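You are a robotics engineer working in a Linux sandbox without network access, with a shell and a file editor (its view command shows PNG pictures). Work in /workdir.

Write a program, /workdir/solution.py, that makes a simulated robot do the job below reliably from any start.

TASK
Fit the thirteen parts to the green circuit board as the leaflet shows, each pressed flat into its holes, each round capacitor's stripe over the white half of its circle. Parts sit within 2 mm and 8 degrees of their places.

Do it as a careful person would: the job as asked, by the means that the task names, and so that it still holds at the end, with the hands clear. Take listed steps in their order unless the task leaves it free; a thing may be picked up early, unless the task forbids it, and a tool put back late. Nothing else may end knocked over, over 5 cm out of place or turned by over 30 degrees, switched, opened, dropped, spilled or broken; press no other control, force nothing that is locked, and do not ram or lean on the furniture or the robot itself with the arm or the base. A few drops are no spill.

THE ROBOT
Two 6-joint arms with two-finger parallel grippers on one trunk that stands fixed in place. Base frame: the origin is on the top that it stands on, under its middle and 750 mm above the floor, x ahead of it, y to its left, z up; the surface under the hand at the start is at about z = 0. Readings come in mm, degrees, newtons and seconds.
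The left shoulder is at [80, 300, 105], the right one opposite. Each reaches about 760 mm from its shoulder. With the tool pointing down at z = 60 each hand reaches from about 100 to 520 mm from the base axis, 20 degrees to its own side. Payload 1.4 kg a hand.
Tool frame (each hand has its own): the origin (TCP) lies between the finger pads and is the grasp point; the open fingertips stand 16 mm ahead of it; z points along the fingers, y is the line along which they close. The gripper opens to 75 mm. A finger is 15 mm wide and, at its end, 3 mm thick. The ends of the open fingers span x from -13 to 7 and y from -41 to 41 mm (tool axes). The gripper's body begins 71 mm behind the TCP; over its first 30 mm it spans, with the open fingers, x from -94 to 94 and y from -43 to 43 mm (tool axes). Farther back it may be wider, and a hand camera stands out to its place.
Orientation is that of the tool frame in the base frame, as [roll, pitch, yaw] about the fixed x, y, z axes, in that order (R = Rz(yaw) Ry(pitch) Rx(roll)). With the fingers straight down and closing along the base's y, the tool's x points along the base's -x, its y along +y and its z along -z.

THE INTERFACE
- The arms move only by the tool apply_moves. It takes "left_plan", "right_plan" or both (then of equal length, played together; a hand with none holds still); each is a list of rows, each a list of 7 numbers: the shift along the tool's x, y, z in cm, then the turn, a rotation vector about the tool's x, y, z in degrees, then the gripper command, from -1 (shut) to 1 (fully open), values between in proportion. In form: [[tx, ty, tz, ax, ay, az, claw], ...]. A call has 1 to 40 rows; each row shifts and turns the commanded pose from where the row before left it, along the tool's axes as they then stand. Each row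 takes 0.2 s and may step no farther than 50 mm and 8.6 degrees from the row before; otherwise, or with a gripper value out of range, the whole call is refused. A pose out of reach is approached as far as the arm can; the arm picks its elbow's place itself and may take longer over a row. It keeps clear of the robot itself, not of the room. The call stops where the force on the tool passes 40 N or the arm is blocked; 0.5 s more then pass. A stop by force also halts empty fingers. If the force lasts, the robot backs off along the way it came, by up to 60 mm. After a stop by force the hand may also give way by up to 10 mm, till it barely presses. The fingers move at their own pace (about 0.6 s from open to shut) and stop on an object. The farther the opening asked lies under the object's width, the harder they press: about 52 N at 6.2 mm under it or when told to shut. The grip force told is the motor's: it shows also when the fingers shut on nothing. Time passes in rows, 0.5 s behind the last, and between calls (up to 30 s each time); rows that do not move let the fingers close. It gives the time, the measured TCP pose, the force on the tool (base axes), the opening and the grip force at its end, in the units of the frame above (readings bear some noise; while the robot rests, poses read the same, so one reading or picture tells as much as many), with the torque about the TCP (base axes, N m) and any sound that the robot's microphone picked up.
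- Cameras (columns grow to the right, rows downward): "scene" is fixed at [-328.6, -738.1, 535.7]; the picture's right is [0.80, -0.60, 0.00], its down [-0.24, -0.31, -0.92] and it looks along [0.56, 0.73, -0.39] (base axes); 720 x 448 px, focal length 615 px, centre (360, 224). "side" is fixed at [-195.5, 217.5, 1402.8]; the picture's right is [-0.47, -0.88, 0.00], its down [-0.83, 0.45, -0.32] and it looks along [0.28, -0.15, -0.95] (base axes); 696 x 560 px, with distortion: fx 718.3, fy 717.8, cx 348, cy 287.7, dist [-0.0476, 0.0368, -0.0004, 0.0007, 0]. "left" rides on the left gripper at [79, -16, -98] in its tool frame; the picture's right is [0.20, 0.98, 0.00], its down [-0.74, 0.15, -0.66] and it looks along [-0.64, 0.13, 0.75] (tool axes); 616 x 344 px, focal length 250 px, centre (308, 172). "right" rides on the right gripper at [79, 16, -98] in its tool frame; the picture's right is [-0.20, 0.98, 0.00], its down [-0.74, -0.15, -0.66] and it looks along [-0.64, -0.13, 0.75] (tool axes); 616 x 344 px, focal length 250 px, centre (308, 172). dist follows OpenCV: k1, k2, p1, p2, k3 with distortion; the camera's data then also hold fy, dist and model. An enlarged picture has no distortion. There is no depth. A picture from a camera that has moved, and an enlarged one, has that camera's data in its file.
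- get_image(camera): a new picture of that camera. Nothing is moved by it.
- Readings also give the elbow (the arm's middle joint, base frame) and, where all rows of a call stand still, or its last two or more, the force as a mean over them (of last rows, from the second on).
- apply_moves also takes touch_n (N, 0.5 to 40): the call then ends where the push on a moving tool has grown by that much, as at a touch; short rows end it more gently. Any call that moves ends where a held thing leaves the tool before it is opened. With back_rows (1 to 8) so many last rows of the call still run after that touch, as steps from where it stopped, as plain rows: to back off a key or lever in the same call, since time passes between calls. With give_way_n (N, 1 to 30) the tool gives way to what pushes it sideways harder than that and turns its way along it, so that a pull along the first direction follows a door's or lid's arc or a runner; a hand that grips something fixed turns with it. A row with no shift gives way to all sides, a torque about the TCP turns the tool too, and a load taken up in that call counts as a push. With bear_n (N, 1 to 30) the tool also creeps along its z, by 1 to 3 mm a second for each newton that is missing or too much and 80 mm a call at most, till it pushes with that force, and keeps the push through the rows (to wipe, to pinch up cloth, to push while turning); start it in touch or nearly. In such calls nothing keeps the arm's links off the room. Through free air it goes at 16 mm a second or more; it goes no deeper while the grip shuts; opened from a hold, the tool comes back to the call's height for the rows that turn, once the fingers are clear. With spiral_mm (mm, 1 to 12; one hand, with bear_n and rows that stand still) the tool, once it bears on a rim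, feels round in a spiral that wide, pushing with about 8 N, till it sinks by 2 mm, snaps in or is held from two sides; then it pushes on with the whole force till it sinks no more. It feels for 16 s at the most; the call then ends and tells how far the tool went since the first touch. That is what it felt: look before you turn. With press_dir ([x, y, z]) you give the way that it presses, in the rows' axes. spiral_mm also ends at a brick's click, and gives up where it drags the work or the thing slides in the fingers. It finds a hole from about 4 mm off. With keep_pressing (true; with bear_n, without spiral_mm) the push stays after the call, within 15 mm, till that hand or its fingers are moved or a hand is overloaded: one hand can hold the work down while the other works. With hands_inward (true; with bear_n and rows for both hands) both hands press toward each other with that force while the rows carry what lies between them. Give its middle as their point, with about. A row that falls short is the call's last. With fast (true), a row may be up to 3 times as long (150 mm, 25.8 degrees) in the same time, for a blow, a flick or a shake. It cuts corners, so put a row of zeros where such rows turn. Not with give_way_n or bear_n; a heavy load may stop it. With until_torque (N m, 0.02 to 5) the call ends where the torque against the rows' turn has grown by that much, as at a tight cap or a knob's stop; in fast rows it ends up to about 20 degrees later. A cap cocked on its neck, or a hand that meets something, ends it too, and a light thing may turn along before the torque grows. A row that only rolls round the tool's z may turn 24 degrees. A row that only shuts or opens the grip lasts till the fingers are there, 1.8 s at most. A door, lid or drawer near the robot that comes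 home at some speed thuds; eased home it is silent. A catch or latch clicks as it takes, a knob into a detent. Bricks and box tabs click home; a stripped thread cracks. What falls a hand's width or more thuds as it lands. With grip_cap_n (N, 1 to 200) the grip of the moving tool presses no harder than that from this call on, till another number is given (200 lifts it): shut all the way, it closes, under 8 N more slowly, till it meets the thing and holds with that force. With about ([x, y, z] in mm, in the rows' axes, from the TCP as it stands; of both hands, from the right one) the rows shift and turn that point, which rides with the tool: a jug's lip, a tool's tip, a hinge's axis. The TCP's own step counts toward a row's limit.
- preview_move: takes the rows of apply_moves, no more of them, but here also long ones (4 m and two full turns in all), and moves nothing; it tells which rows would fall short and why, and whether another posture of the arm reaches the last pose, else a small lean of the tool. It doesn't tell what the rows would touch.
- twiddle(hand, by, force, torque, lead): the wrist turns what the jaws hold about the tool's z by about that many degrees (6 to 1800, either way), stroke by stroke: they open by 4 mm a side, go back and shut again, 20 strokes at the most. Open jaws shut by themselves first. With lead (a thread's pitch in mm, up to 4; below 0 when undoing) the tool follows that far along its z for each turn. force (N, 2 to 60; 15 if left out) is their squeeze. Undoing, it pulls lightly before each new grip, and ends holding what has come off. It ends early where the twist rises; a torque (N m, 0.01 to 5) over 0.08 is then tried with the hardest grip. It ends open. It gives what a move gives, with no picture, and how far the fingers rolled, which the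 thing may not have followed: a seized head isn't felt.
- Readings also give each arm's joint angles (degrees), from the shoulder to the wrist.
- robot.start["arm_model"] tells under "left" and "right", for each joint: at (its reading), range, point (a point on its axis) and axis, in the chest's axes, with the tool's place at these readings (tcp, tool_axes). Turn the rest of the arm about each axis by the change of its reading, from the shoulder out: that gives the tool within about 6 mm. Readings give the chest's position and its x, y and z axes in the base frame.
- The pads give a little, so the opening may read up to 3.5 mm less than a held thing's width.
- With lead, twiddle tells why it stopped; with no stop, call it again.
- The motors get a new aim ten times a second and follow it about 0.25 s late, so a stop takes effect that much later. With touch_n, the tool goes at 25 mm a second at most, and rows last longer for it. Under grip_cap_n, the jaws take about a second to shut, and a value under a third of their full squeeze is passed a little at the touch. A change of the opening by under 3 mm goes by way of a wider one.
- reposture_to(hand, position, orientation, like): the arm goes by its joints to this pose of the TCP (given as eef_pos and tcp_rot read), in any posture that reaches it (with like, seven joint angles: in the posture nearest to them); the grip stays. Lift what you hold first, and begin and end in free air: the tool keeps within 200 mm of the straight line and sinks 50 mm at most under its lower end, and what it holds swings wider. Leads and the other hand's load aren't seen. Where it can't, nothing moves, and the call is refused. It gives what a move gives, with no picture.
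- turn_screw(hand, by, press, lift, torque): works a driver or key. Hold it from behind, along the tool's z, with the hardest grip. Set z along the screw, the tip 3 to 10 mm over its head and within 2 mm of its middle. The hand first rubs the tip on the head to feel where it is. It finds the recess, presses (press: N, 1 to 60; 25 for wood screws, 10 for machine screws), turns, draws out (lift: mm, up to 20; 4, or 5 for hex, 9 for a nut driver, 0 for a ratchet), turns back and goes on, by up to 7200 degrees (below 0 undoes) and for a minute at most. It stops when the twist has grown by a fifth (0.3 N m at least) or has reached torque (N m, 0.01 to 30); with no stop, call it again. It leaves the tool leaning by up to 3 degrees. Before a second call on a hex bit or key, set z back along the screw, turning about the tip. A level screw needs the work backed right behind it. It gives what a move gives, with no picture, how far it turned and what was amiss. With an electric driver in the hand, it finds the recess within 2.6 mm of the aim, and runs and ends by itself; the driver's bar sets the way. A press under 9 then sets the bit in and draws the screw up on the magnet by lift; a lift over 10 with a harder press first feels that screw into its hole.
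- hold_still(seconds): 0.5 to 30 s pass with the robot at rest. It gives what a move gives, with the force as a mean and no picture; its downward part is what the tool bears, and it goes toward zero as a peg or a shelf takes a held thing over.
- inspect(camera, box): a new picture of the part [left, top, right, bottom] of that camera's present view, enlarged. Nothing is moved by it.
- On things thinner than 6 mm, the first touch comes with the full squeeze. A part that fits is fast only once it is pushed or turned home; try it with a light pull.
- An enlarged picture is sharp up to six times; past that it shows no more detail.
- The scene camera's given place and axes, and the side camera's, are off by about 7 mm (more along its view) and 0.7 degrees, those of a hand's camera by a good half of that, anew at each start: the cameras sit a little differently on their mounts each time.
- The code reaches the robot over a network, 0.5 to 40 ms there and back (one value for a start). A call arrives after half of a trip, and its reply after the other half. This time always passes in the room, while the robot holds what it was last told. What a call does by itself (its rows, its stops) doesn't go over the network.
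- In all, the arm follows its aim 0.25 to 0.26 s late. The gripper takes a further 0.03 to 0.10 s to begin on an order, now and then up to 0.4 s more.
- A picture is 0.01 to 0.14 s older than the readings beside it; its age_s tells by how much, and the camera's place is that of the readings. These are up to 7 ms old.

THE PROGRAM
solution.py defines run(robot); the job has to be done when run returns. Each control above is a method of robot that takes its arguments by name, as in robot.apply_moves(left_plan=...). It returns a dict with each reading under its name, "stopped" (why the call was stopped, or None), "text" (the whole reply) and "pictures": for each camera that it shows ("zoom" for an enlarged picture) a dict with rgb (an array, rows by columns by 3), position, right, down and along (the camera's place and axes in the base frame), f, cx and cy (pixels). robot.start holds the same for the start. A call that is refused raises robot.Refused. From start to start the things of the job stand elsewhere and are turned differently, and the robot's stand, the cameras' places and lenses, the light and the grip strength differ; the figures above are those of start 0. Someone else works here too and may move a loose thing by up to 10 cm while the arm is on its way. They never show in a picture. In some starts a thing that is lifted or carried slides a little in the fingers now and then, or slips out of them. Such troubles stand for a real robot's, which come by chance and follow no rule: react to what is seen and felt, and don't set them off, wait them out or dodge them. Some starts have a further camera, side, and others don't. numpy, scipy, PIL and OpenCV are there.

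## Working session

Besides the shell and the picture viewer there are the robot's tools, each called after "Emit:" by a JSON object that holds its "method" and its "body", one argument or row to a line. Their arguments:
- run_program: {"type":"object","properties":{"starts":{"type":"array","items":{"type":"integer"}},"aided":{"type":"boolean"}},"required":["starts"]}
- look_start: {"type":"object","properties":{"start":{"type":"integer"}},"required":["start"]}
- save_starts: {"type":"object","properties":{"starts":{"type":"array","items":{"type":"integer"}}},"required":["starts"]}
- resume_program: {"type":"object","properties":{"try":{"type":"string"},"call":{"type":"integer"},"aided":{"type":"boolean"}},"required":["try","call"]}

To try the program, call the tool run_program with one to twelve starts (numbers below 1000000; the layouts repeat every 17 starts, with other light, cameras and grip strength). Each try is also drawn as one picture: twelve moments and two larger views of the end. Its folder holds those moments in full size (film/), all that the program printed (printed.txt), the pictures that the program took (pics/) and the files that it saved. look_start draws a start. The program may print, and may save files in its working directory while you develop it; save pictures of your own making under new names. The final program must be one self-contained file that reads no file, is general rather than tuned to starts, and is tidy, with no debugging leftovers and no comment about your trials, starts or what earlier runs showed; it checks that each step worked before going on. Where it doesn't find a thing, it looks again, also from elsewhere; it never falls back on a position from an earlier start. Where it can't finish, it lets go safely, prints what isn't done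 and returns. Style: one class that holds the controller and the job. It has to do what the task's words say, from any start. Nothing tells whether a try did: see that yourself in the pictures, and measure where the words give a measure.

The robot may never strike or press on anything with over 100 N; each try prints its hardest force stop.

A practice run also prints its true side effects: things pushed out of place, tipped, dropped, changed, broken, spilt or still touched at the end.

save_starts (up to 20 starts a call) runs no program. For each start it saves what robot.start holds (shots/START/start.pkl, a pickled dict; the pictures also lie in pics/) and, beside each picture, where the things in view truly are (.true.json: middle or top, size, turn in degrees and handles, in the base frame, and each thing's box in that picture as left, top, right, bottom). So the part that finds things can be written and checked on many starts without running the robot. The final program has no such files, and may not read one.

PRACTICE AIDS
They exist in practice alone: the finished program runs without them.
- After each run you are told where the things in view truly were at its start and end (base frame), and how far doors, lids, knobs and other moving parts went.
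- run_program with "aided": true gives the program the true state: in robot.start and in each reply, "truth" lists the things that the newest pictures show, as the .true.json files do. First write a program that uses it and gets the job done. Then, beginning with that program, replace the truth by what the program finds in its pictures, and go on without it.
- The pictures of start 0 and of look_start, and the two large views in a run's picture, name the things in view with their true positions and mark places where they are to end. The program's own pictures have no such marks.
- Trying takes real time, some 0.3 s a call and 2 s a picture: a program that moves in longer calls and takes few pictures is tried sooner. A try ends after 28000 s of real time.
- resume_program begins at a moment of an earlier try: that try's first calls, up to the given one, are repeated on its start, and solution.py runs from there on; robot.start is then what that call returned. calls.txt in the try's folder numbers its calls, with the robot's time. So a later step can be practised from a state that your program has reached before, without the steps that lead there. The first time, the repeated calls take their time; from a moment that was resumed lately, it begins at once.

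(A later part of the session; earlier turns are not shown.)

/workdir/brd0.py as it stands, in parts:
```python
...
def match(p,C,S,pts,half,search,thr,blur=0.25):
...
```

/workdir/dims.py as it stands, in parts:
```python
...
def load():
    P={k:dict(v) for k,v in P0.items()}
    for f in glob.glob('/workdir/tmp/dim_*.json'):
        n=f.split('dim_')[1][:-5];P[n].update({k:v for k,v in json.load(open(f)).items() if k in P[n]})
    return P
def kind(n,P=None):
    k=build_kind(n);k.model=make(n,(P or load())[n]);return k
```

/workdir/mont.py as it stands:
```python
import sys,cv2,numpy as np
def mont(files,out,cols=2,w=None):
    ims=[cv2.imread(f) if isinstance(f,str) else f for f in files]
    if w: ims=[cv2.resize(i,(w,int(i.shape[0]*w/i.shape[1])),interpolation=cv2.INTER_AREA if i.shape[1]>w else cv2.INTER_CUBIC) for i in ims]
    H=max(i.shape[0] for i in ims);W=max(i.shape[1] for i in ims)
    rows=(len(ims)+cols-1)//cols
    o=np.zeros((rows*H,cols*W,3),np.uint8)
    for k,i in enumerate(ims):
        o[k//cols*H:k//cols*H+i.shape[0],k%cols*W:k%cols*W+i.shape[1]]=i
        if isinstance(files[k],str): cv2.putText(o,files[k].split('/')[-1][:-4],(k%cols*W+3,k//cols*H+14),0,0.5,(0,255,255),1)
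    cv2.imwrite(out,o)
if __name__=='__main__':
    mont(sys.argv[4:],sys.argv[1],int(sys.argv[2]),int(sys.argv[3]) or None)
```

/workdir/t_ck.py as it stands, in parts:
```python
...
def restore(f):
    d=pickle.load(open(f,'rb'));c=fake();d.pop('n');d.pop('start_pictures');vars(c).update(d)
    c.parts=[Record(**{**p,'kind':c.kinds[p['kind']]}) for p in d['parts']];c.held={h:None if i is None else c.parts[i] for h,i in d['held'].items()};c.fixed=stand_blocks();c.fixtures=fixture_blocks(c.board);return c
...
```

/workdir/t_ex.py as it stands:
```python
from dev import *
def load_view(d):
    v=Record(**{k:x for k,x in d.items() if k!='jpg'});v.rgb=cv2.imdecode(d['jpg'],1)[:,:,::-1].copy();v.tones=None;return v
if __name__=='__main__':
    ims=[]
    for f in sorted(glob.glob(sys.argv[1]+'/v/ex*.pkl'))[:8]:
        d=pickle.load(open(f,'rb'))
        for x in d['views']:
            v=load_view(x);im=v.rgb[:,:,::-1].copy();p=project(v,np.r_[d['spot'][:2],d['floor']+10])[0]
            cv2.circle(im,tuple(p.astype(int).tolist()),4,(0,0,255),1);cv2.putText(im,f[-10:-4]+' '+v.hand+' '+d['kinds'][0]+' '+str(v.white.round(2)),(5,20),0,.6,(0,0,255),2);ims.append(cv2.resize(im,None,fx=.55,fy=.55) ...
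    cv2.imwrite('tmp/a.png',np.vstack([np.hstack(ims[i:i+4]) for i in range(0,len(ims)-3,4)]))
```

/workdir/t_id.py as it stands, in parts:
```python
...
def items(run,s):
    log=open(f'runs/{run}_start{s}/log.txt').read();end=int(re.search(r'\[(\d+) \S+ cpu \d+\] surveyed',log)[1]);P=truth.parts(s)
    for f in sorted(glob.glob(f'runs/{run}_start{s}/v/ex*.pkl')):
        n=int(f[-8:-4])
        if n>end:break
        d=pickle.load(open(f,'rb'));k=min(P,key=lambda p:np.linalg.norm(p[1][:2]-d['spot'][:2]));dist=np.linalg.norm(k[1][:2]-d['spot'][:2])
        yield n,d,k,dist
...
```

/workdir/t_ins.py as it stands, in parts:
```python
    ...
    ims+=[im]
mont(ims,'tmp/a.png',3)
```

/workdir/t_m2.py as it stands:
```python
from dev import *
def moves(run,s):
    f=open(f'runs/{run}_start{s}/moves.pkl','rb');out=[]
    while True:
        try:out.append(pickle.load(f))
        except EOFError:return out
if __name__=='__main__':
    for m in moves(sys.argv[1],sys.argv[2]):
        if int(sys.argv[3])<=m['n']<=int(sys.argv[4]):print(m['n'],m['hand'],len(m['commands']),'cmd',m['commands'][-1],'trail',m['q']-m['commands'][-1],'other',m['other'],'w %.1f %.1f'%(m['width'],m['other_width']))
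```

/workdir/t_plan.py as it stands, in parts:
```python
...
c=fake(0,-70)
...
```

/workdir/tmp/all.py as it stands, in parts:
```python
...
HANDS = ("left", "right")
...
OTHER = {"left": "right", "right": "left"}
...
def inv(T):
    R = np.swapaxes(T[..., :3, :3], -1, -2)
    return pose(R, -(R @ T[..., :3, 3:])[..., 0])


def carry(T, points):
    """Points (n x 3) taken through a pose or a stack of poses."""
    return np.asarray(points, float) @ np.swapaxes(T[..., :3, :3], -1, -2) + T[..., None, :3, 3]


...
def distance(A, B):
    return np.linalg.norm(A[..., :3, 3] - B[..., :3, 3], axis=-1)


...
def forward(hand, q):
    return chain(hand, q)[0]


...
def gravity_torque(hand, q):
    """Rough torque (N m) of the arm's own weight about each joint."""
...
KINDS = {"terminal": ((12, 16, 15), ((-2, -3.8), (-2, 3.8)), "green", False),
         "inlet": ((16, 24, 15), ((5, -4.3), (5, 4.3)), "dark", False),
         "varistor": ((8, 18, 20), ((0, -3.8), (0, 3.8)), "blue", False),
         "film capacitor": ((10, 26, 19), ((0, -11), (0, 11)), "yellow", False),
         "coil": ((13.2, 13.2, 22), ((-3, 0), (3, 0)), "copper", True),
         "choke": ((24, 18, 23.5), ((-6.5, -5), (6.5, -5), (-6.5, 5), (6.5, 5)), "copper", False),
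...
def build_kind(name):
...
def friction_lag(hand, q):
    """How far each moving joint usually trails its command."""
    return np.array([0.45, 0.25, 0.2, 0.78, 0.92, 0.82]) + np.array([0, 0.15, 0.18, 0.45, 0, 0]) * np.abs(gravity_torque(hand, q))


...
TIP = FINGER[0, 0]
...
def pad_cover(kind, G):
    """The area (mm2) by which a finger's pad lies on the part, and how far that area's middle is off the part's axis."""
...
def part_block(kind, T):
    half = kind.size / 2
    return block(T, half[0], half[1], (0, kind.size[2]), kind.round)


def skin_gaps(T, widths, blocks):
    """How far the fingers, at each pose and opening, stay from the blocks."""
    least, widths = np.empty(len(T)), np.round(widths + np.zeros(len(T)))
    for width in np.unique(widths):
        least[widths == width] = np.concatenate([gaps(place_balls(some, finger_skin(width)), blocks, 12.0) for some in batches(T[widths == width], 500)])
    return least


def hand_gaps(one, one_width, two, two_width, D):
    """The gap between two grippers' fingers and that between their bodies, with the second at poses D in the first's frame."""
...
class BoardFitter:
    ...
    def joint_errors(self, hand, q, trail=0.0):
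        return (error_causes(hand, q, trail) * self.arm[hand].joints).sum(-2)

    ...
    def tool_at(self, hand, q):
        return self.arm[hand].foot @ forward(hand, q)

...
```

```bash
cd /workdir && for s in 142 159; do echo == $s; grep -v "?? call\|trail\|land\|fit \[" runs/028_start$s/log.txt | sed 's/  */ /g' | cut -c1-200 | head -11; done;  for s in 73 75 77 63 65 66; do echo == $s; grep -E "strain|FREE|TAKEN|TROUBLE|heard|Error" runs/028_start$s/log.txt | sed 's/  */ /g' | cut -c1-110 | awk '{print substr($0,1,60)}' | tr '\n' '|' | cut -c1-900; echo; done; tail -8 runs/028_start66/log.txt
```

```text
== 142
[162 191s cpu 12] examine [334. 152. 20.] transformer [327. 151. 28.] up [-0. 0.01 1. ] sup 0.61 col 0.77 score 442 lead 94.9
 plan left cost 1.2 at [327. 151. 30.] up [-0. 0.01 1. ] tip [-2.3 0. 16.5] lean 10 open 52
[162 191s cpu 12] pick
 grasp opening 34.1 of 38.0 force 57
 strain E 0 moved [ 4.39 -0.29 0.59] turn [ 0.23 -0.39 -0.04] F [0.7, 16.4, -23.9] M [0.58, 0.19, -0.05] open 34.1
 strain E 0 moved [-3.24 3.23 0.8 ] turn [ 1.22 1.1 -0.14] F [5.4, -20.9, -21.6] M [-0.18, -0.05, -0.08] open 34.1
 relaxed [0.63 0.78 0.05] [ 0.44 0.3 -0.06] [([335.0, 152.0, 27.0], -80.0, 0)]
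 strain E 1 moved [ 4.49 -0.18 0.86] turn [ 0.15 -0.5 -0.01] F [0.6, 16.4, -24.2] M [0.57, 0.09, -0.01] open 34.1
 strain E 1 moved [-2.85 2.91 0.58] turn [ 1.24 1. -0.13] F [6.4, -19.3, -19.5] M [-0.21, -0.05, -0.04] open 34.1
 relaxed [0.38 0.17 0.05] [ 0.35 0.19 -0.14] [([335.0, 152.0, 27.0], -80.0, 0)]
 strain E 2 moved [ 4.68 -0.28 0.54] turn [ 0.16 -0.59 0. ] F [-1.6, 15.8, -22.9] M [0.58, 0.03, -0.01] open 34.1
== 159
[162 200s cpu 11] examine [334. 152. 20.] transformer [326. 151. 29.] up [-0.01 0. 1. ] sup 0.58 col 0.83 score 411 lead 78.1
 plan left cost 0.8 at [326. 151. 31.] up [-0.01 0. 1. ] tip [-2.3 0. 16.5] lean 10 open 52
[162 200s cpu 11] pick
 grasp opening 34.2 of 38.0 force 57
 !! call 172 apply_moves stopped: stopped in row 10 (left hand): the arm was blocked; the commanded pose is now the measured one | time_s: 217.9 ; left_eef_pos: [337.7, 151.3, 48.4] ; left_tcp_rot: [1
 strain trouble the left arm was stopped
 strain F 0 moved [0.93 0.23 0.22] turn [ 0.41 0.58 -0.12] F [0.9, -0.7, 0.0] M [0.11, 0.09, -0.03] open 34.2
 !! call 174 apply_moves stopped: stopped in row 10 (left hand): the arm was blocked; the commanded pose is now the measured one | time_s: 221.1 ; left_eef_pos: [331.5, 147.7, 48.0] ; left_tcp_rot: [1
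 strain trouble the left arm was stopped
 strain F 0 moved [ 0.69 -0.86 -0.07] turn [ 0.27 0.41 -0.41] F [1.3, -1.1, -0.3] M [0.1, 0.06, -0.02] open 34.2
 relaxed [ 0.6 -0.59 0.21] [ 0.27 0.38 -0.28] [([334.0, 152.0, 27.0], -80.0, 0)]
== 73
 strain B 0 moved [0.73 1.59 0.68] turn [ 0.63 0.7 -0.24] F | strain B 0 moved [ 0.24 0.42 -0.9 ] turn [-0.94 0.27 -0.18]| strain B 1 moved [0.12 1.89 0.97] turn [ 0.12 0.33 -0.23] F| strain B 1 moved [ 0.06 0.17 -0.72] turn [-0.57 0.43 -0.35]| strain B 2 moved [0.53 1.84 0.93] turn [ 0.38 0.47 -0.23] F| strain B 2 moved [ 0.25 -0.12 -0.3 ] turn [-0.66 0.32 -0.18| strain B 3 moved [0.82 1.58 1.3 ] turn [ 0.73 0.62 -0.11] F| strain B 3 moved [ 0.34 -0.15 -0.2 ] turn [-0.49 0.35 -0.02| strain C 0 moved [0.24 0.5 0.86] turn [0.13 0.55 1.32] F [2| strain C 0 moved [0.35 0.76 0.96] turn [ 0.22 0.46 -0.64] F| strain C 1 moved [0.37 1.13 1.18] turn [0.01 0.39 0.55] F [| strain C 1 moved [0.19 0.86 0.98] turn [ 0.03 0.33 -0.59] F| strain C 2 moved [0.13 0.71 1.1 ] turn [0.1 0.3 0.66] F [0.| strain C 2 moved [0.26 1.21 0.99] turn [ 0.05 0.22 -0.68] F| strain C 3 moved [0.04 0.86 1.1 ] turn [0.04 

== 75
 strain trouble the right arm fell short| strain B 0 moved [-0.56 -0.7 0.39] turn [ 0.33 0.86 -0.67] | strain trouble the right arm was stopped| strain B 0 moved [ 0.53 -0.04 0.44] turn [0.13 0.66 0.59] F| strain trouble the right arm fell short| strain B 1 moved [-0.47 -0.49 0.64] turn [ 0.07 0.55 -0.61]| strain trouble the right arm was stopped| strain B 1 moved [0.26 0.34 1.06] turn [-0.03 0.52 0.98] F | strain trouble the right arm fell short| strain B 2 moved [-0.85 -0.41 1.02] turn [ 0. 0.48 -0.22] F| strain trouble the right arm was stopped| strain B 2 moved [0.25 0.16 1.14] turn [-0.09 0.45 1.36] F | strain trouble the right arm fell short|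 strain B 3 moved [-0.54 -0.35 1.35] turn [-0.03 0.48 0.22] | strain trouble the right arm was stopped| strain B 3 moved [0.37 0.2 1.47] turn [-0.05 0.3 0.87] F [-| strain C 0 moved [-1.21 1.97 1.1 ] turn [0.11 0.92 4.59] F | strain C 0 moved [

== 77
 strain B 0 moved [-0.42 -3.31 1.78] turn [ 1.42 0.58 -1.92]| strain trouble the right arm was stopped| strain B 0 moved [ 0.67 -0.32 1.52] turn [ 1.64 0.72 -1.05]| strain B 1 moved [-0.36 -3.16 2.36] turn [ 1.19 0.37 -1.76]| strain trouble the right arm was stopped| strain B 1 moved [0.3 0.2 2.25] turn [ 1.4 0.52 -0.76] F [-| strain B 2 moved [-0.62 -2.66 2.72] turn [ 0.96 0.16 -1.69]| strain trouble the right arm was stopped| strain B 2 moved [ 0.53 -0.18 2.19] turn [ 1.2 0.51 -0.6 ] | strain B 3 moved [-0.5 -3.08 3.25] turn [ 0.76 0.15 -1.5 ] | strain trouble the right arm was stopped| strain B 3 moved [ 0.48 -0.5 2.66] turn [ 1.03 0.38 -0.57] | strain C 0 moved [ 1.4 -2.53 4.42] turn [-0.64 0.71 0.75] F| strain C 0 moved [ 1.33 -3.05 4.66] turn [ 1.88 -1.3 -3.24]| strain C 1 moved [ 1.48 -2.38 4.82] turn [-0.93 0.52 0.86] | strain C 1 moved [ 1.56 -3.12 5.08] turn [ 1.41 -1.23 -2.86|

== 63
 strain B 0 moved [-0.04 0.91 -0.06] turn [0.41 0.16 0. ] F | strain B 0 moved [-1.47 -2.76 0.47] turn [-0.88 0.24 -0.01]| strain B 1 moved [-0.15 0.58 0.58] turn [ 0.41 0.16 -0.21] | strain B 1 moved [-1.5 -2.96 1.02] turn [-0.79 0.28 -0.23] | strain B 2 moved [-0.05 0.54 0.89] turn [ 0.45 0.3 -0.22] F| strain B 2 moved [-1.43 -3.16 1.34] turn [-0.74 0.42 -0.35]| strain B 3 moved [-0.5 0.76 1.52] turn [ 0.49 0.21 -0.21] F| strain B 3 moved [-1.24 -2.91 1.84] turn [-0.83 0.36 -0.23]| strain C 0 moved [-0.61 -1.87 1.8 ] turn [0.17 0.45 3.33] F| strain C 0 moved [-0.66 -1.6 2.02] turn [-0.97 -0.07 -4.32]| strain C 1 moved [-0.56 -1.82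 2.34] turn [0.31 0.65 3.21] F| strain C 1 moved [-0.66 -1.47 2.55] turn [-0.87 -0.02 -4.09| strain C 2 moved [-1.01 -1.59 2.92] turn [0.08 0.38 3.33] F| strain C 2 moved [-0.96 -1.44 3.04] turn [-1.06 -0.13 -4.09| strain C 3 moved [-0.74 -1.87 3.37] turn [0.2

== 65
 strain B 0 moved [-0.58 -1.17 -0.16] turn [ 0.3 0.07 -0.12]| strain B 0 moved [-1.51 2.51 0.68] turn [0.35 0.61 0.06] F | strain B 1 moved [-0.73 -1.06 0.45] turn [0.15 0.09 0.41] F| strain B 1 moved [-1.65 2.39 1.22] turn [0.48 0.45 0.04] F | strain B 2 moved [-0.47 -0.64 0.77] turn [0.01 0.09 0.34] F| strain B 2 moved [-1.42 2.16 1.84] turn [0.48 0.45 0.03] F | strain B 3 moved [-0.53 -1.06 1.18] turn [0.08 0.01 0.11] F| strain B 3 moved [-1.56 2.38 2.35] turn [0.27 0.52 0.05] F | strain C 0 moved [-0.81 0.3 1.71] turn [ 0.5 -0.06 5.46] F | strain C 0 moved [ 0.21 -0.06 2.53] turn [-0.09 0.01 -5.32]| strain C 1 moved [-0.73 -0.37 2.83] turn [ 0.68 -0.22 5.1 ]| strain C 1 moved [ 1.83 2.14 31.4 ] turn [-0.2 -2.63 -5.23]| FREE|TAKEN coil|

== 66
 TROUBLE Trouble the transformer has left the left fingers @|AttributeError: 'NoneType' object has no attribute 'kind'|

  File "solution.py", line 2904, in run
    c.parts=[];fit=c.examine(np.array([x,y,20.]),[c.kinds[name]],8.0);c.take_in(fit);part=c.parts[0]
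                                                                      ~~~~~~~~~^^^^^
  File "solution.py", line 1903, in take_in
    part = Record(kind=fit.kind, quality=fit.quality, slot=None, grip=None, fitted=False, sure=True)
                       ^^^^^^^^
AttributeError: 'NoneType' object has no attribute 'kind'
```

```bash
cd /workdir && grep -v "?? call" runs/028_start66/log.txt | sed 's/  */ /g' | cut -c1-260 | head -12; for s in 73 75 77 63; do echo == $s; grep -E "FREE|TAKEN|TROUBLE|heard|relaxed|fit \[|grasp" runs/028_start$s/log.txt | sed 's/  */ /g' | awk '/relaxed/{sub(/\] \[.*\] \[\(/,"] "); gsub(/\.0/,""); printf "%s;", substr($0,10); next}{print substr($0,1,100)}' | cut -c1-700; done
```

```text
[149 159s cpu 9] examine [339. 233. 20.] transformer [342. 234. 26.] up [-0.01 -0. 1. ] sup 0.68 col 0.79 score 475 lead 87.6
 plan left cost 7.7 at [342. 234. 29.] up [-0.01 -0. 1. ] tip [ 0. 2. 26.6] lean 10 open 43
[149 159s cpu 9] pick
 #152 fit [ 0.4 0.22 -0.05 0.27 -0.52 -0.09] sup 0.72 col 0.76 len 325 swell 0.0
 land [ 0.61 -0.08 2.04 0.41 0.14 -0.06] room -11 F [0.0, -0.6, 1.6]
 land [-0.66 -1.36 1.25 0.03 0.12 0.14] room -9 F [0.0, -0.8, 2.6]
 grasp opening 35.0 of 36.0 force 50
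 TROUBLE Trouble the transformer has left the left fingers @ ['take', 'pick', 'pick', 'check_hold']
[166 185s cpu 10] examine [339. 233. 20.] nothing 2
Traceback (most recent call last):
 File "solution.py", line 2904, in run
 c.parts=[];fit=c.examine(np.array([x,y,20.]),[c.kinds[name]],8.0);c.take_in(fit);part=c.parts[0]
== 73
 #152 fit [ 0.93 0.52 0.07 -0.24 0.04 0.03] sup 0.78 col -0.07 len 254 swell -0.4
 grasp opening 22.6 of 24.0 force 57
[ 0.38 -01 0.1 ] [335, 479, 20], -173, 1)];[ 0.48 -0.41 0.21] [335, 479, 20], -173, 0)];[ 0.45 -0.43 0.55] [335, 479, 20], -173, 0)];[ 0.38 -06 0.3 ] [335, 479, 20], -173, 0)];[-0.45 16 0.91] [335, 479, 21], -174, 0)];[-0.46 1.39 0.91] [335, 479, 21], -174, 1)];[0.11 0.26 1. ] [335, 479, 21], -174, 1)];[-0.39 1.17 1.2 ] [335, 479, 21], -174, 1)];[ 0.41 -01 1.35] [335, 479, 21], -173, 0)];[-0.23 0.47 1.76] [335, 479, 21], -173, 0)];[0.15 0.21 1.66] [335, 479, 21], -173, 0)];[-0.44 0.8 1.83] [335, 479, 21], -173, 0)];[ 0.32 -0.21 1.83] [335, 479, 22], -173, 1)];[-0.63 1.44 1.83] [335, 479, 22], -173, 1)];[ 0.11 -0.26 2.32] [335, 479, 22], -173, 1)];[ 0.56 -0.97 2.4 ] [335, 479, 22], -173, 1)];
 #239 fit [-0.23 0.5 0.21 0.42 -0.03 0.07] sup 0.64 col -0.46 len 255 swell -0.3
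 grasp opening 14.8 of 16.0 force 57
[ 0.35 -0.79 0.39] [335, 479, 22], -173, 1)];[ 0.61 -0.72 0.31] [335, 479, 22], -173, 1)];[0.1 0.29 0.27] [335, 479, 22], -173, 1)];[ 0.36 -0.42 0.69] [335, 479, 22], -173, 1)];[ 11 -0.42 0.65] [335, 479, 22], -174, 1)];[ 0.59 -05 0.95] [335, 479, 22], -174, 2)];[ 0.69 -0.4 17] [335, 479, 23], -174, 2)];[ 0.84 -0.84 1.22] [335, 479, 23], -174, 2)];[ 0.44 -08 1.55] [335, 479, 23], -173, 2)]; FREE
 #293 fit [ 0.39 -0.15 0.48 -0.27 -3.83 -0.47] sup 0.71 col 0.87 len 156 swell -0.2
TAKEN inlet
== 75
 #150 fit [ 2.04 -0.35 0.95 0.22 0.71 0.52] sup 0.83 col -0.35 len 146 swell -1.6
 grasp opening 11.2 of 12.6 force 54
[ 0.58 -0.26 0.46] [186, -159, 25], 47, 1)];[0.38 0.14 17] [186, -159, 25], 47, 1)];[-0.11 0.33 1.18] [186, -159, 25], 47, 1)];[ 0.57 -0.23 1.58] [186, -159, 26], 46, 1)];[0.28 09 2.18] [186, -159, 26], 42, 0)];[-0.53 09 2.58] [186, -159, 27], 42, 0)];[-0.33 01 3.1 ] [186, -159, 27], 42, 0)];[ 09 -0.21 3.61] [186, -159, 27], 42, 0)];[0.17 0.25 3.68] [186, -159, 28], 45, 0)];[0.79 0.31 3.79] [187, -159, 28], 46, 0)];[-0.13 0.51 4.18] [187, -159, 28], 45, 0)];[ 1.91 -0.82 4.41] [187, -159, 28], 46, 1)]; FREE
 #213 fit [-0.11 0.02 1.12 -0.03 3.49 2.39] sup 0.86 col 0.14 len 89 swell -1.4
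TAKEN small capacitor
== 77
 #150 fit [-0.58 -0.19 0.03 0.04 0.59 -0.36] sup 0.63 col 0.52 len 129 swell -0.8
 grasp opening 14.8 of 16.0 force 54
[ 0.7 -0.51 1.41] [358, -181, 21], 143, 2)];[ 0.41 -0.13 2.19] [358, -181, 21], 143, 2)];[0.17 0.23 2.19] [358, -181, 22], 143, 2)];[ 0.32 -0.38 2.59] [358, -181, 22], 143, 2)];[09 0.5 3.29] [358, -181, 22], 141, 3)];[ 0.67 -16 3.74] [359, -181, 23], 141, 3)]; FREE
 #190 fit [-0.26 0.04 0.17 -0.24 -1.45 0.4 ] sup 0.69 col 0.51 len 101 swell -0.4
TAKEN terminal
 #206 fit [-0.13 0.16 -0.23 -0.02 0.39 1.92] sup 0.81 col 0.46 len 126 swell 0.4
 grasp opening 11.7 of 13.2 force 54
[0.52 0.37 3.56] [222, -171, 27], -180, 2)]; FREE
 #221 fit [-0.42 0.06 -0.18 0.28 -0.26 -0.8 ] sup 0.81 col 0.89 len 80 swell -0.1
TAKEN coil
== 63
 #150 fit [-0.11 -0.17 0.5 0.06 0.42 0.1 ] sup 0.82 col -0.02 len 146 swell -1.0
 grasp opening 11.2 of 12.6 force 50
[-0.66 -0.76 0.45] [188, -178, 25], -37, 1)];[-0.4 -0.92 1.25] [188, -178, 25], -37, 1)];[-0.63 -0.89 1.61] [188, -178, 26], -37, 1)];[-0.66 -1.24 2.14] [188, -178, 26], -37, 1)];[-0.5 -0.42 2.86] [188, -177, 26], -41, 1)];[-0.38 -0.64 2.95] [188, -177, 26], -41, 1)];[-0.72 -0.22 3.63] [188, -177, 27], -41, 1)];[-13 -0.21 4.35] [188, -177, 27], -42, 1)];[-0.96 -0.5 4.22] [188, -177, 28], -37, 0)];[-1.33 08 4.51] [188, -177, 28], -37, 0)];[-0.87 -0.42 4.81] [188, -177, 28], -37, 0)];[-0.9 -0.35 5.11] [188, -178, 28], -37, 0)]; FREE
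 #205 fit [-0.45 0.1 0.87 -0.18 -0.25 -0.41] sup 0.89 col 0.07 len 98 swell -1.4
TAKEN small capacitor
```

```bash
cd /workdir && export OMP_NUM_THREADS=1 && ls runs/028_start66/film runs/028_start66/v; tail -22 runs/028_start66/calls.txt | cut -c1-200; python3 - <<'E'
from t_m2 import *
for m in moves('028',66)[-9:]:
    print(m['n'],m['hand'],m['width'],forward(m['hand'],m['q'])[:3,3],m['text'][:60].replace('\n',' '),[l for l in m['text'].split('\n') if 'left_wrist' in l or 'heard' in l])
import cv2,glob
fs=sorted(glob.glob('runs/028_start66/film/*.png'))[-4:]
mont([cv2.resize(cv2.imread(f),None,fx=.7,fy=.7) for f in fs],'tmp/a.png',2)
E
```

```text
runs/028_start66/film:
00_0s.png
01_13s.png
02_24s.png
03_45s.png
04_60s.png
05_73s.png
06_89s.png
07_103s.png
08_116s.png
09_144s.png
10_167s.png
11_185s.png

runs/028_start66/v:
0152.pkl
ex0149.pkl
ex0166.pkl
145 155.3 s apply_moves
146 155.3 s inspect
147 155.3 s preview_move
148 158.9 s apply_moves
149 158.9 s inspect
150 160.2 s preview_move
151 167.2 s apply_moves
152 167.2 s inspect
153 168.7 s apply_moves
154 170.8 s apply_moves
155 172.5 s apply_moves
156 174.7 s apply_moves
157 175.8 s apply_moves
158 177.5 s apply_moves
159 178.7 s apply_moves
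160 179.4 s reposture_to
161 179.5 s preview_move
162 181.6 s apply_moves
163 181.6 s inspect
164 181.7 s preview_move
165 185.2 s apply_moves
166 185.2 s inspect
153 left 43.0 [339.3 231.6  85.4] time_s: 168.7 left_eef_pos: [339.3, 231.6, 85.4] left_tcp_ro ['left_wrist_force: [2.7, 0.0, 0.5]']
154 left 43.0 [340.  232.8  52.4] time_s: 170.8 left_eef_pos: [340.0, 232.8, 52.4] left_tcp_ro ['left_wrist_force: [0.0, -0.6, 1.6]']
155 left 43.0 [338.8 233.1  85.1] time_s: 172.5 left_eef_pos: [338.8, 233.1, 85.1] left_tcp_ro ['left_wrist_force: [0.2, 0.6, -1.7]']
156 left 43.0 [338.8 231.9  53.3] time_s: 174.7 left_eef_pos: [338.8, 231.9, 53.3] left_tcp_ro ['left_wrist_force: [0.0, -0.8, 2.6]']
157 left 35.0 [339.1 231.9  53.2] time_s: 175.8 left_eef_pos: [339.1, 231.9, 53.2] left_tcp_ro ['left_wrist_force: [0.4, -1.7, 4.6]']
158 left 0.0 [339.1 231.   85. ] time_s: 177.5 left_eef_pos: [339.1, 231.0, 85.0] left_tcp_ro ['left_wrist_force: [0.5, -0.4, -1.8]']
159 left 40.8 [338.3 231.5  85.3] time_s: 178.7 left_eef_pos: [338.3, 231.5, 85.3] left_tcp_ro ['left_wrist_force: [-0.6, 0.2, -2.3]']
162 left 74.8 [296.8 217.9 122.9] time_s: 181.6 left_eef_pos: [296.8, 217.9, 122.9] left_tcp_r ['left_wrist_force: [1.2, 1.5, -1.4]']
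165 left 74.8 [293.8 192.9  97.1] time_s: 185.2 left_eef_pos: [293.8, 192.9, 97.1] left_tcp_ro ['left_wrist_force: [-2.7, 3.0, -1.4]']
```

View /workdir/tmp/a.png

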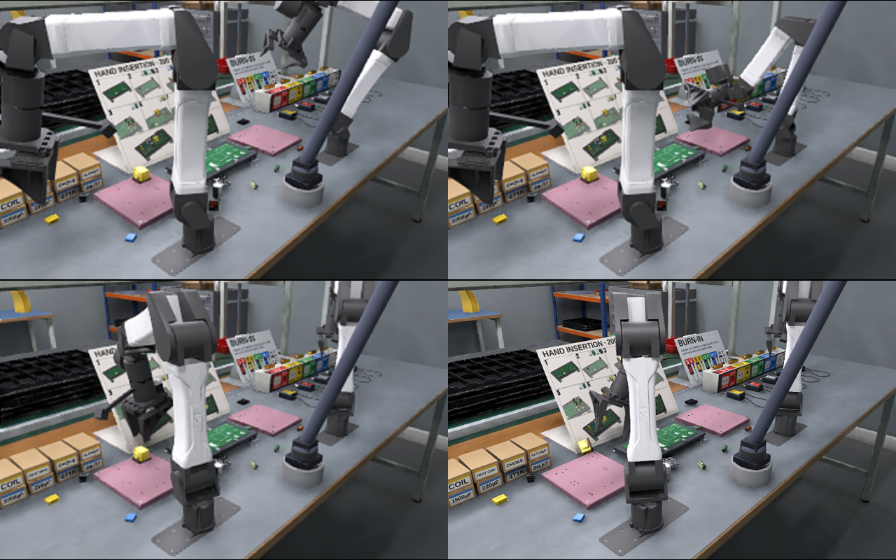

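```bash
cd /workdir && export OMP_NUM_THREADS=1 && cat t_ck.py; cat > t_area.py <<'E'
from dev import *
import collections
K={n:build_kind(n) for n in KINDS};A=collections.defaultdict(list)
for f in sorted(glob.glob(f'runs/{sys.argv[1]}_start*/v/ck*.pkl')):
    d=pickle.load(open(f,'rb'))
    for h,i in d['held'].items():
        if i is not None:
            p=d['parts'][i];a,off=pad_cover(K[p['kind']],inv(p['grip'])[None]);A[p['kind']].append((round(a[0]),f.split('start')[1].replace('/v/ck',':')[:-4]))
for k,v in A.items():
    v.sort();print(k,round(12*K[k].size.prod()**(1/3)-90),len(v),'median',v[len(v)//2][0],v[:7])
E
python3 t_area.py 027
```

```text
from dev import *
from t_ex import load_view
def restore(f):
    d=pickle.load(open(f,'rb'));c=fake();d.pop('n');d.pop('start_pictures');vars(c).update(d)
    c.parts=[Record(**{**p,'kind':c.kinds[p['kind']]}) for p in d['parts']];c.held={h:None if i is None else c.parts[i] for h,i in d['held'].items()};c.fixed=stand_blocks();c.fixtures=fixture_blocks(c.board);return c
if __name__=='__main__':
  import time
  for s in map(int,sys.argv[2:]):
    fs=sorted(glob.glob(f'runs/{sys.argv[1]}_start{s}/v/ck*.pkl'))
    if len(fs)<2:continue
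    c=restore(fs[1]);print('==',s,'board',c.board[:3,3])
    for h in HANDS:put(c,h,REST)
    for p in c.parts:
        p.slot=next(shift(u,v,0) for n,u,v in STEPS if n==p.kind.name);t=time.time();r=c.plan_pick(p,p.pose)
        if not r or r.cost>9:print('  ',p.kind.name,carry(p.pose,[p.kind.centre])[0].round(),'board uv',carry(inv(c.board)@p.pose,[p.kind.centre])[0].round(),p.pose[2,:3],r and (r.hand,round(r.cost,1)))
terminal 81 32 median 52 [(14, '58:0361'), (21, '56:0423'), (25, '58:0379'), (32, '52:0374'), (35, '53:0363'), (37, '55:0360'), (38, '55:0372')]
inlet 125 22 median 137 [(82, '61:0405'), (82, '61:0418'), (83, '61:0434'), (87, '61:0382'), (102, '61:0454'), (106, '58:0500'), (110, '52:0521')]
varistor 81 29 median 62 [(14, '62:0557'), (20, '56:0633'), (20, '56:0646'), (27, '57:0490'), (32, '53:0486'), (32, '54:0613'), (34, '62:0540')]
film capacitor 114 41 median 116 [(15, '55:0602'), (46, '54:0674'), (55, '62:0617'), (68, '58:0729'), (74, '57:0654'), (74, '57:0681'), (75, '57:0667')]
coil 98 37 median 85 [(42, '51:0726'), (54, '59:0806'), (55, '53:0772'), (58, '56:0827'), (72, '54:0760'), (76, '55:0714'), (77, '62:0680')]
choke 170 17 median 230 [(29, '56:0963'), (87, '62:0792'), (124, '62:0753'), (125, '62:0770'), (130, '55:0837'), (150, '55:0815'), (172, '56:0981')]
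small capacitor 100 131 median 91 [(14, '59:1127'), (18, '59:1123'), (20, '59:1130'), (34, '57:1219'), (41, '52:0821'), (44, '59:0934'), (49, '59:1040')]
transformer 324 20 median 291 [(185, '57:1473'), (194, '57:2352'), (210, '53:1202'), (233, '59:1206'), (246, '62:1111'), (254, '57:1422'), (257, '51:1088')]
large capacitor 236 28 median 194 [(47, '58:1247'), (48, '58:1254'), (81, '56:1463'), (81, '56:1469'), (154, '53:1275'), (155, '53:1266'), (162, '59:1447')]
silver heat sink 213 33 median 182 [(2, '61:1272'), (18, '53:1326'), (18, '62:1806'), (36, '55:1221'), (84, '54:1179'), (121, '52:1174'), (121, '58:1302')]
black heat sink 213 26 median 203 [(14, '56:1660'), (32, '61:1331'), (40, '53:1398'), (68, '62:1867'), (96, '52:1264'), (152, '52:1285'), (164, '59:1645')]
```

```bash
cd /workdir && export OMP_NUM_THREADS=1 && cat t_m2.py; cat > t_fr4.py <<'E'
from t_m2 import *
def samples(run,s):
    last={};out={h:[] for h in HANDS}
    for m in moves(run,s):
        h=m['hand'];C=np.r_[[m['q0']],m['commands']]
        if h in last and 'stopped' not in m['text'][:30]:
            dq=m['q']-last[h];T=forward(h,m['q'])
            out[h].append(dict(n=m['n'],dq=dq,trail=m['q']-C[-1],tau=gravity_torque(h,m['q']),k=len(C),z=T[2,3],q=m['q'],dc=C[-1]-C[max(0,len(C)-6)],apart=distance(T,forward(OTHER[h],m['other']))))
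        last[h]=m['q']
    return out
if __name__=='__main__':
  R=[]
  for s in range(51,63):
    S=samples('027',s)
    for h in HANDS:
        d={k:np.array([x[k] for x in S[h]]) for k in S[h][0]};line=[];r=[]
        for j in range(6):
            ok=(np.abs(d['dq'][:,j])>1.0)&(np.sign(d['dq'][:,j])==np.sign(d['dc'][:,j]))&(d['z']>75)&(d['apart']>60)&(np.abs(d['trail'][:,j])<3)
            sg=np.sign(d['dq'][ok,j]);y=-d['trail'][ok,j];tau=d['tau'][ok,j];lag=friction_lag(h,d['q'][ok])[:,j]
            X=np.c_[sg*lag,tau if j else 0*tau];w=np.linalg.lstsq(X,y,rcond=None)[0]
            X2=np.c_[sg,sg*np.abs(tau),tau,1+0*tau];w2=np.linalg.lstsq(X2,y,rcond=None)[0]
            line.append('%.2f %5.2f'%tuple(w));r.append([np.sqrt(np.mean((y-sg*lag)**2)),np.std(y-X@w),np.std(y-X2@w2)])
        R.append(r);print(s,h[0],' | '.join(line))
  print(np.mean(R,0).T)
E
python3 t_fr4.py
```

```text
from dev import *
def moves(run,s):
    f=open(f'runs/{run}_start{s}/moves.pkl','rb');out=[]
    while True:
        try:out.append(pickle.load(f))
        except EOFError:return out
if __name__=='__main__':
    for m in moves(sys.argv[1],sys.argv[2]):
        if int(sys.argv[3])<=m['n']<=int(sys.argv[4]):print(m['n'],m['hand'],len(m['commands']),'cmd',m['commands'][-1],'trail',m['q']-m['commands'][-1],'other',m['other'],'w %.1f %.1f'%(m['width'],m['other_width']))
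51 l 0.79  0.00 | 0.99 -0.04 | 0.90 -0.02 | 1.03 -0.28 | 0.96 -1.30 | 1.13  0.04
51 r 0.96  0.00 | 0.91 -0.02 | 1.02 -0.04 | 0.82 -0.11 | 1.07 -0.78 | 1.19 -3.76
52 l 0.99  0.00 | 1.05 -0.03 | 0.91 -0.03 | 1.02 -0.13 | 0.95 -1.04 | 0.86 -6.67
52 r 0.90  0.00 | 0.97 -0.03 | 0.93 -0.03 | 0.96 -0.12 | 0.93 -0.97 | 1.12  0.80
53 l 1.08  0.00 | 0.90 -0.03 | 0.89 -0.04 | 0.90 -0.18 | 0.95 -1.08 | 1.09 -3.08
53 r 1.10  0.00 | 0.98 -0.04 | 0.84 -0.03 | 0.80 -0.00 | 1.18 -1.07 | 1.17  0.68
54 l 1.05  0.00 | 1.05 -0.04 | 0.98 -0.04 | 0.77 -0.12 | 1.14 -0.92 | 1.00 -0.94
54 r 1.03  0.00 | 0.92 -0.02 | 0.94 -0.02 | 0.96 -0.10 | 1.04 -1.05 | 1.06 -4.38
55 l 1.12  0.00 | 1.02 -0.03 | 0.98 -0.04 | 1.02 -0.14 | 0.95 -1.16 | 1.06 -3.74
55 r 0.89  0.00 | 0.91 -0.02 | 0.98 -0.03 | 0.78 -0.06 | 0.89 -1.89 | 0.85  1.36
56 l 0.85  0.00 | 0.92 -0.03 | 0.87 -0.03 | 0.95  0.00 | 1.11 -1.00 | 1.00 -1.17
56 r 0.97  0.00 | 0.98 -0.03 | 0.97 -0.03 | 0.93 -0.25 | 1.11 -1.33 | 1.07  4.95
57 l 0.84  0.00 | 0.99 -0.03 | 0.91 -0.04 | 1.00 -0.03 | 0.93 -0.97 | 0.99 -3.94
57 r 1.08  0.00 | 0.98 -0.03 | 0.91 -0.03 | 0.99 -0.03 | 0.94 -0.85 | 1.06 -0.91
58 l 0.80  0.00 | 0.96 -0.04 | 0.94 -0.03 | 0.88 -0.16 | 1.09 -1.05 | 1.04 -8.95
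58 r 1.08  0.00 | 0.95 -0.03 | 0.86 -0.03 | 0.77 -0.11 | 1.07 -0.99 | 0.97 -5.71
59 l 1.08  0.00 | 1.00 -0.03 | 0.97 -0.03 | 0.98 -0.13 | 0.87 -1.06 | 1.18 -0.50
59 r 0.66  0.00 | 0.96 -0.01 | 0.75 -0.04 | 0.98  0.02 | 0.84 -1.12 | 0.90 -2.05
60 l 0.89  0.00 | 0.87 -0.03 | 0.87 -0.02 | 1.02 -0.06 | 1.08 -0.69 | 1.17 -6.82
60 r 0.78  0.00 | 0.96 -0.03 | 0.96 -0.04 | 1.11 -0.01 | 1.01 -1.07 | 1.06 -3.06
61 l 0.79  0.00 | 1.04 -0.04 | 0.89 -0.03 | 0.98 -0.08 | 0.98 -0.94 | 0.91  2.35
61 r 0.92  0.00 | 1.08 -0.03 | 0.98 -0.04 | 1.03 -0.05 | 1.07 -1.41 | 0.99 -0.65
62 l 1.02  0.00 | 0.96 -0.03 | 0.98 -0.03 | 1.04 -0.22 | 0.95 -0.93 | 1.09 -3.13
62 r 0.95  0.00 | 1.02 -0.03 | 0.90 -0.03 | 0.84 -0.16 | 0.97 -1.14 | 0.95  1.86
[[0.25 0.31 0.36 0.36 0.35 0.35]
 [0.24 0.25 0.3  0.34 0.26 0.34]
 [0.24 0.25 0.3  0.34 0.23 0.34]]
```

```bash
cd /workdir && export OMP_NUM_THREADS=1 && cat > t_dk.py <<'E'
import re,glob,sys
for f in sorted(glob.glob(f'runs/{sys.argv[1]}_start*/log.txt')):
    s=f.split('start')[1].split('/')[0];cur=[];kind=head=''
    for l in open(f):
        m=re.match(r'\[(\d+) .*?\] (.*)',l)
        if m:
            if '====' in l:kind=m[2][10:]
            head=m[1]+' '+m[2].split()[0];cur=[]
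        elif ' land ' in l:
            v=[float(x) for x in re.findall(r'-?\d+\.?\d*(?:e-?\d+)?',l)];cur.append('%.0f,%.0f,%.0f r%.0f F%.0f'%(*v[:3],v[6],sum(x*x for x in v[7:10])**.5))
        elif 'did not get to their' in l:print(s,kind[:6],head,' | '.join(cur))
E
python3 t_dk.py 027
```

```text
51 termin 386 pick 4,-0,-20 r-2 F22
51 coil 672 pick -1,-4,-7 r-2 F13
51 coil 681 pick 1,-1,-7 r-1 F9
53 film c 559 hand_over -2,5,-4 r-2 F8 | 2,2,-0 r-3 F9 | -1,-1,5 r-7 F5
53 film c 575 hand_over 2,11,-1 r-2 F8
53 film c 590 hand_over 2,1,-0 r-8 F3 | 4,11,-2 r-1 F9
53 film c 607 hand_over 4,8,-3 r1 F7
54 silver 1222 hand_over 3,6,-1 r-8 F5
55 termin 360 hand_over 8,-2,-5 r-4 F4
56 varist 633 hand_over 0,9,-2 r-3 F5
56 film c 733 hand_over 2,-6,-2 r-5 F5
56 coil 807 pick -1,-4,-15 r-2 F14
56 small  1268 hand_over 9,0,2 r-7 F3
57 film c 654 hand_over 2,-8,-2 r-7 F8
57 film c 667 hand_over 0,-8,-4 r-4 F9
57 small  997 drag -11,4,-1 r-2 F6
58 termin 406 hand_over 2,8,-3 r-0 F6
58 termin 419 hand_over 1,9,-1 r0 F6
58 small  1027 hand_over -21,-14,5 r6 F5
59 varist 541 pick 2,4,-19 r-4 F16
59 varist 607 hand_over 2,1,-0 r-5 F4 | 4,9,-2 r-4 F7
59 film c 723 hand_over 1,-3,-2 r-1 F4 | -1,-6,1 r-2 F5
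60 inlet 408 pick -9,-2,-8 r-1 F3
60 film c 541 hand_over 4,-5,-2 r-4 F6
60 black  1167 pick 5,-0,-7 r-2 F7
61 inlet 405 hand_over 3,-7,-2 r-5 F8
61 inlet 418 hand_over 0,2,-0 r-7 F4 | 0,-12,-1 r-4 F7
61 film c 673 hand_over 5,-3,-2 r-4 F5 | 1,-5,-1 r-2 F7 | 1,-5,-0 r-2 F7 | -2,4,2 r-5 F2
61 film c 692 hand_over 3,-7,-2 r-2 F6
61 silver 1241 pick 3,1,-3 r-3 F5 | 3,1,-3 r-3 F8 | 2,1,-3 r-3 F11 | 5,-1,-1 r-4 F12
```

```bash
cd /workdir && export OMP_NUM_THREADS=1 && cat > t_dk2.py <<'E'
from t_m2 import *
from t_ck import restore
for a in sys.argv[2:]:
    s,n=map(int,a.split(':'));c=restore(f'runs/{sys.argv[1]}_start{s}/v/ck{n:04d}.pkl');g=next(h for h in HANDS if c.held[h]);t=OTHER[g];part=c.held[g];print('==',a,part.kind.name,'giver',g,'tip',carry(inv(part.grip),[[0,0,TIP]])[0].round(1))
    ms=[m for m in moves(sys.argv[1],s) if n<m['n']<n+16];prev=None
    for m in ms:
        if m['hand']==g:cg=m['commands'][-1];continue
        if 'cg' not in dir():continue
        qt=m['q']+c.joint_errors(t,m['q'],m['q']-m['commands'][-1]);qg=m['other']+c.joint_errors(g,m['other'],m['other']-cg)
        Tt,Tg=c.tool_at(t,qt),c.tool_at(g,qg);D=inv(Tg)@Tt
        if distance(Tt,Tg)>90:continue
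        f,b=hand_gaps(g,m['other_width'],t,m['width'],D[None]);P=Tg@part.grip
        sk=skin_gaps(Tt[None],m['width'],[part_block(part.kind,P)])[0]
        print(m['n'],'part in taker',carry(inv(Tt)@P,[part.kind.centre])[0].round(1),'fingers %.1f bodies %.0f part %.1f'%(f[0],b[0],sk),'giver moved',np.abs(m['other']-prev['other']).max().round(1) if prev else '','trail',(m['q']-m['commands'][-1]).round(1),'dq',(m['q']-prev['q']).round(0) if prev else '','q',m['q'].round())
        prev=m
    del cg
E
python3 t_dk2.py 027 53:575 57:654 58:406 56:633 61:418
```

```text
== 53:575 film capacitor giver right tip [-4.3 -0.1  9.7]
583 part in taker [-6.3 -2.  64.9] fingers 37.6 bodies 56 part 12.0 giver moved  trail [-0.4 -0.9 -0.9  1.4 -0.6 -0.9] dq  q [ 49.  -8. 136.  -2.  76.  69.]
585 part in taker [ 0.3  1.6 38. ] fingers 11.4 bodies 49 part 11.7 giver moved 0.1 trail [-0.5 -1.   1.3  1.  -0.7 -0.7] dq [ 1.  6. -2. -5.  3.  1.] q [ 50.  -2. 134.  -7.  79.  70.]
587 part in taker [-3.6 -1.6 31.6] fingers 6.1 bodies 56 part 6.2 giver moved 0.1 trail [ 0.4 -1.  -0.8  1.7  1.  -1. ] dq [-1.  2.  2. -6. -3.  2.] q [ 49.   0. 136. -13.  76.  72.]
588 part in taker [-2.5 -7.1 28.7] fingers 2.9 bodies 48 part 1.0 giver moved 3.2 trail [-0.8 -1.2  1.8  0.1 -1.3  0.5] dq [ 2.  3. -4.  5.  3. -3.] q [ 51.   4. 132.  -9.  79.  69.]
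589 part in taker [-4.2  2.9 39.3] fingers 12.9 bodies 49 part 12.0 giver moved 0.7 trail [ 0.6  1.3 -1.   1.5  0.9 -0.9] dq [-1. -3.  4. -5. -3.  3.] q [ 49.   1. 136. -14.  76.  72.]
590 part in taker [-7.7 -0.4 74.2] fingers 46.9 bodies 58 part 12.0 giver moved 0.0 trail [ 0.6  0.9 -0.8 -1.1  0.8  0.9] dq [-1. -9.  4.  6. -2. -1.] q [ 48.  -8. 140.  -8.  74.  71.]
== 57:654 film capacitor giver left tip [ 1.1 -0.6  8.7]
660 part in taker [-3.4  0.9 63.5] fingers 34.4 bodies 74 part 12.0 giver moved  trail [-0.3 -1.2 -0.9  1.5  1.2 -0.9] dq  q [ 49.   9. 137. -36.  57.  50.]
662 part in taker [-1.8  1.6 37.6] fingers 11.5 bodies 54 part 11.0 giver moved 0.0 trail [-0.5 -1.1  1.1  1.3 -1.  -0.6] dq [ 3.  5. -4. -1.  4.  1.] q [ 51.  13. 133. -37.  61.  52.]
664 part in taker [-4.4  4.7 32.4] fingers 7.9 bodies 51 part 5.0 giver moved 0.1 trail [-0.6 -0.9  1.3 -1.5  0.7  0.8] dq [ 0.  1. -2.  2. -1. -4.] q [ 52.  14. 131. -35.  60.  48.]
665 part in taker [-5.8  7.2 23.5] fingers 0.5 bodies 44 part -0.8 giver moved 1.1 trail [-0.8 -1.2  1.5  2.1 -0.9 -1. ] dq [ 1.  3. -2. -2.  2.  4.] q [ 53.  18. 129. -37.  62.  52.]
666 part in taker [-4.9  3.  35.3] fingers 10.4 bodies 52 part 8.2 giver moved 0.9 trail [ 0.4  1.4 -0.6 -1.6  1.   1.1] dq [-1. -4.  2.  2. -2. -4.] q [ 51.  14. 131. -35.  60.  48.]
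667 part in taker [-7.9  5.8 70.7] fingers 40.7 bodies 79 part 12.0 giver moved 0.0 trail [ 0.3  1.4 -0.8 -1.3  0.5  0.8] dq [-3. -7.  6.  2. -3. -1.] q [ 48.   7. 137. -33.  57.  47.]
== 58:406 terminal giver left tip [-3.1 -0.6  1.1]
412 part in taker [ 3.   1.4 68.9] fingers 48.5 bodies 80 part 12.0 giver moved  trail [-0.5  0.1 -0.8  1.4 -1.   0.8] dq  q [ 82.  -9. 130.   8.  95. -75.]
414 part in taker [ 4.4  0.8 39.5] fingers 20.0 bodies 71 part 12.0 giver moved 0.0 trail [ 0.5 -1.1  2.   0.3  0.7  0.8] dq [-1.  7. -1. -5. -0. -0.] q [ 81.  -3. 129.   2.  95. -76.]
416 part in taker [ 2.9 -2.  34.4] fingers 16.0 bodies 67 part 10.7 giver moved 0.0 trail [-0.4 -1.2  1.7 -1.4 -1.1 -0.8] dq [ 1.  3. -5.  6.  2.  4.] q [ 82.   0. 123.   9.  97. -72.]
417 part in taker [ 4.3 -6.4 26.7] fingers 8.9 bodies 66 part 2.5 giver moved 0.8 trail [ 0.7 -1.6 -0.6  2.9  1.8  1.3] dq [-1.  2.  3. -7. -1. -4.] q [ 81.   2. 126.   2.  96. -75.]
418 part in taker [ 2.8 -1.5 37.9] fingers 19.4 bodies 67 part 12.0 giver moved 0.7 trail [-0.5  0.9  1.2 -0.8 -1.  -0.7] dq [ 1. -2. -3.  7.  2.  4.] q [ 82.  -0. 123.   9.  97. -71.]
419 part in taker [ 0.2 -7.1 71.1] fingers 51.5 bodies 81 part 12.0 giver moved 0.1 trail [-0.5  1.1 -0.5 -1.4 -0.9 -0.6] dq [ 1. -7.  2.  6.  1.  1.] q [ 83.  -7. 125.  15.  98. -71.]
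== 56:633 varistor giver right tip [-1.4  0.1  5.1]
639 part in taker [ 3.9 -3.2 66.7] fingers 42.0 bodies 84 part 12.0 giver moved  trail [-0.3  1.1 -0.8  1.   1.4 -0.7] dq  q [ 34.  -8. 146. -13.  57.  75.]
641 part in taker [ 4.4 -3.2 40.7] fingers 19.3 bodies 64 part 12.0 giver moved 0.0 trail [-0.5 -0.6  1.2  0.8 -0.9 -0.7] dq [ 3.  6. -2. -5.  3.  2.] q [ 38.  -2. 144. -18.  61.  77.]
643 part in taker [ 4.3 -6.8 34.3] fingers 14.1 bodies 59 part 7.5 giver moved 0.0 trail [-0.2 -0.8  1.2 -1.2  1.4  0.7] dq [ 0.  2. -4.  7. -1. -4.] q [ 38.  -0. 139. -12.  60.  73.]
644 part in taker [  2.2 -11.6  26.5] fingers 9.0 bodies 57 part -0.6 giver moved 0.6 trail [-0.9 -1.  -0.3  2.2 -1.1 -1.1] dq [ 2.  3.  3. -9.  2.  4.] q [ 39.   3. 142. -21.  62.  78.]
645 part in taker [ 3.1 -6.9 39.4] fingers 18.5 bodies 62 part 12.0 giver moved 0.4 trail [ 0.4  1.2  0.9 -1.   1.3  0.6] dq [-2. -3. -3. 10. -2. -5.] q [ 37.  -0. 139. -12.  60.  73.]
646 part in taker [  3.2 -10.4  73.3] fingers 46.1 bodies 87 part 12.0 giver moved 0.1 trail [ 0.6  0.8 -0.6 -1.4  1.6  1. ] dq [-4. -8.  2.  7. -3. -3.] q [ 33.  -8. 142.  -4.  57.  70.]
== 61:418 inlet giver right tip [3.9 0.6 1.7]
425 part in taker [ 2.9  3.2 62.2] fingers 30.3 bodies 54 part 12.0 giver moved  trail [-0.7  1.  -1.2  1.2  0.2  0.7] dq  q [ 75. -40. 154.   8.  89. -92.]
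427 part in taker [-1.  -0.3 36.3] fingers 9.8 bodies 37 part 12.0 giver moved 0.1 trail [-1.  -0.4 -1.   1.2 -1.5 -0.8] dq [  0.   8.   1. -10.   1.   0.] q [ 76. -32. 155.  -2.  90. -91.]
429 part in taker [-0.2 -0.6 30. ] fingers 4.6 bodies 36 part 7.2 giver moved 0.0 trail [-0.  -0.5 -1.   1.3  0.5  0.6] dq [-2.  1.  2. -4. -4. -2.] q [ 74. -30. 156.  -6.  86. -94.]
430 part in taker [ 0.1 -4.6 15. ] fingers 1.8 bodies 23 part 1.3 giver moved 0.0 trail [-0.5 -0.7  0.8  1.5 -1.  -0.7] dq [ 2.  6. -3. -3.  4.  3.] q [ 76. -25. 154.  -9.  90. -91.]
431 part in taker [ 1.5  1.6 29.2] fingers 5.4 bodies 37 part 6.3 giver moved 0.1 trail [ 0.2  0.8 -1.1 -1.   0.5  0.6] dq [-2. -6.  2.  3. -4. -2.] q [ 74. -30. 156.  -6.  86. -94.]
432 part in taker [ 2.3  8.7 22.9] fingers 4.8 bodies 33 part -1.7 giver moved 2.2 trail [-0.3 -0.8  1.5  3.2 -0.4 -0.5] dq [ 3.  6. -2. -2.  5.  3.] q [ 76. -25. 155.  -8.  91. -91.]
433 part in taker [ 3.4  0.9 34.2] fingers 8.2 bodies 37 part 11.0 giver moved 0.9 trail [ 0.4  0.8 -1.2 -0.8  0.9  0.8] dq [-2. -6.  1.  2. -4. -3.] q [ 74. -30. 156.  -6.  87. -94.]
```

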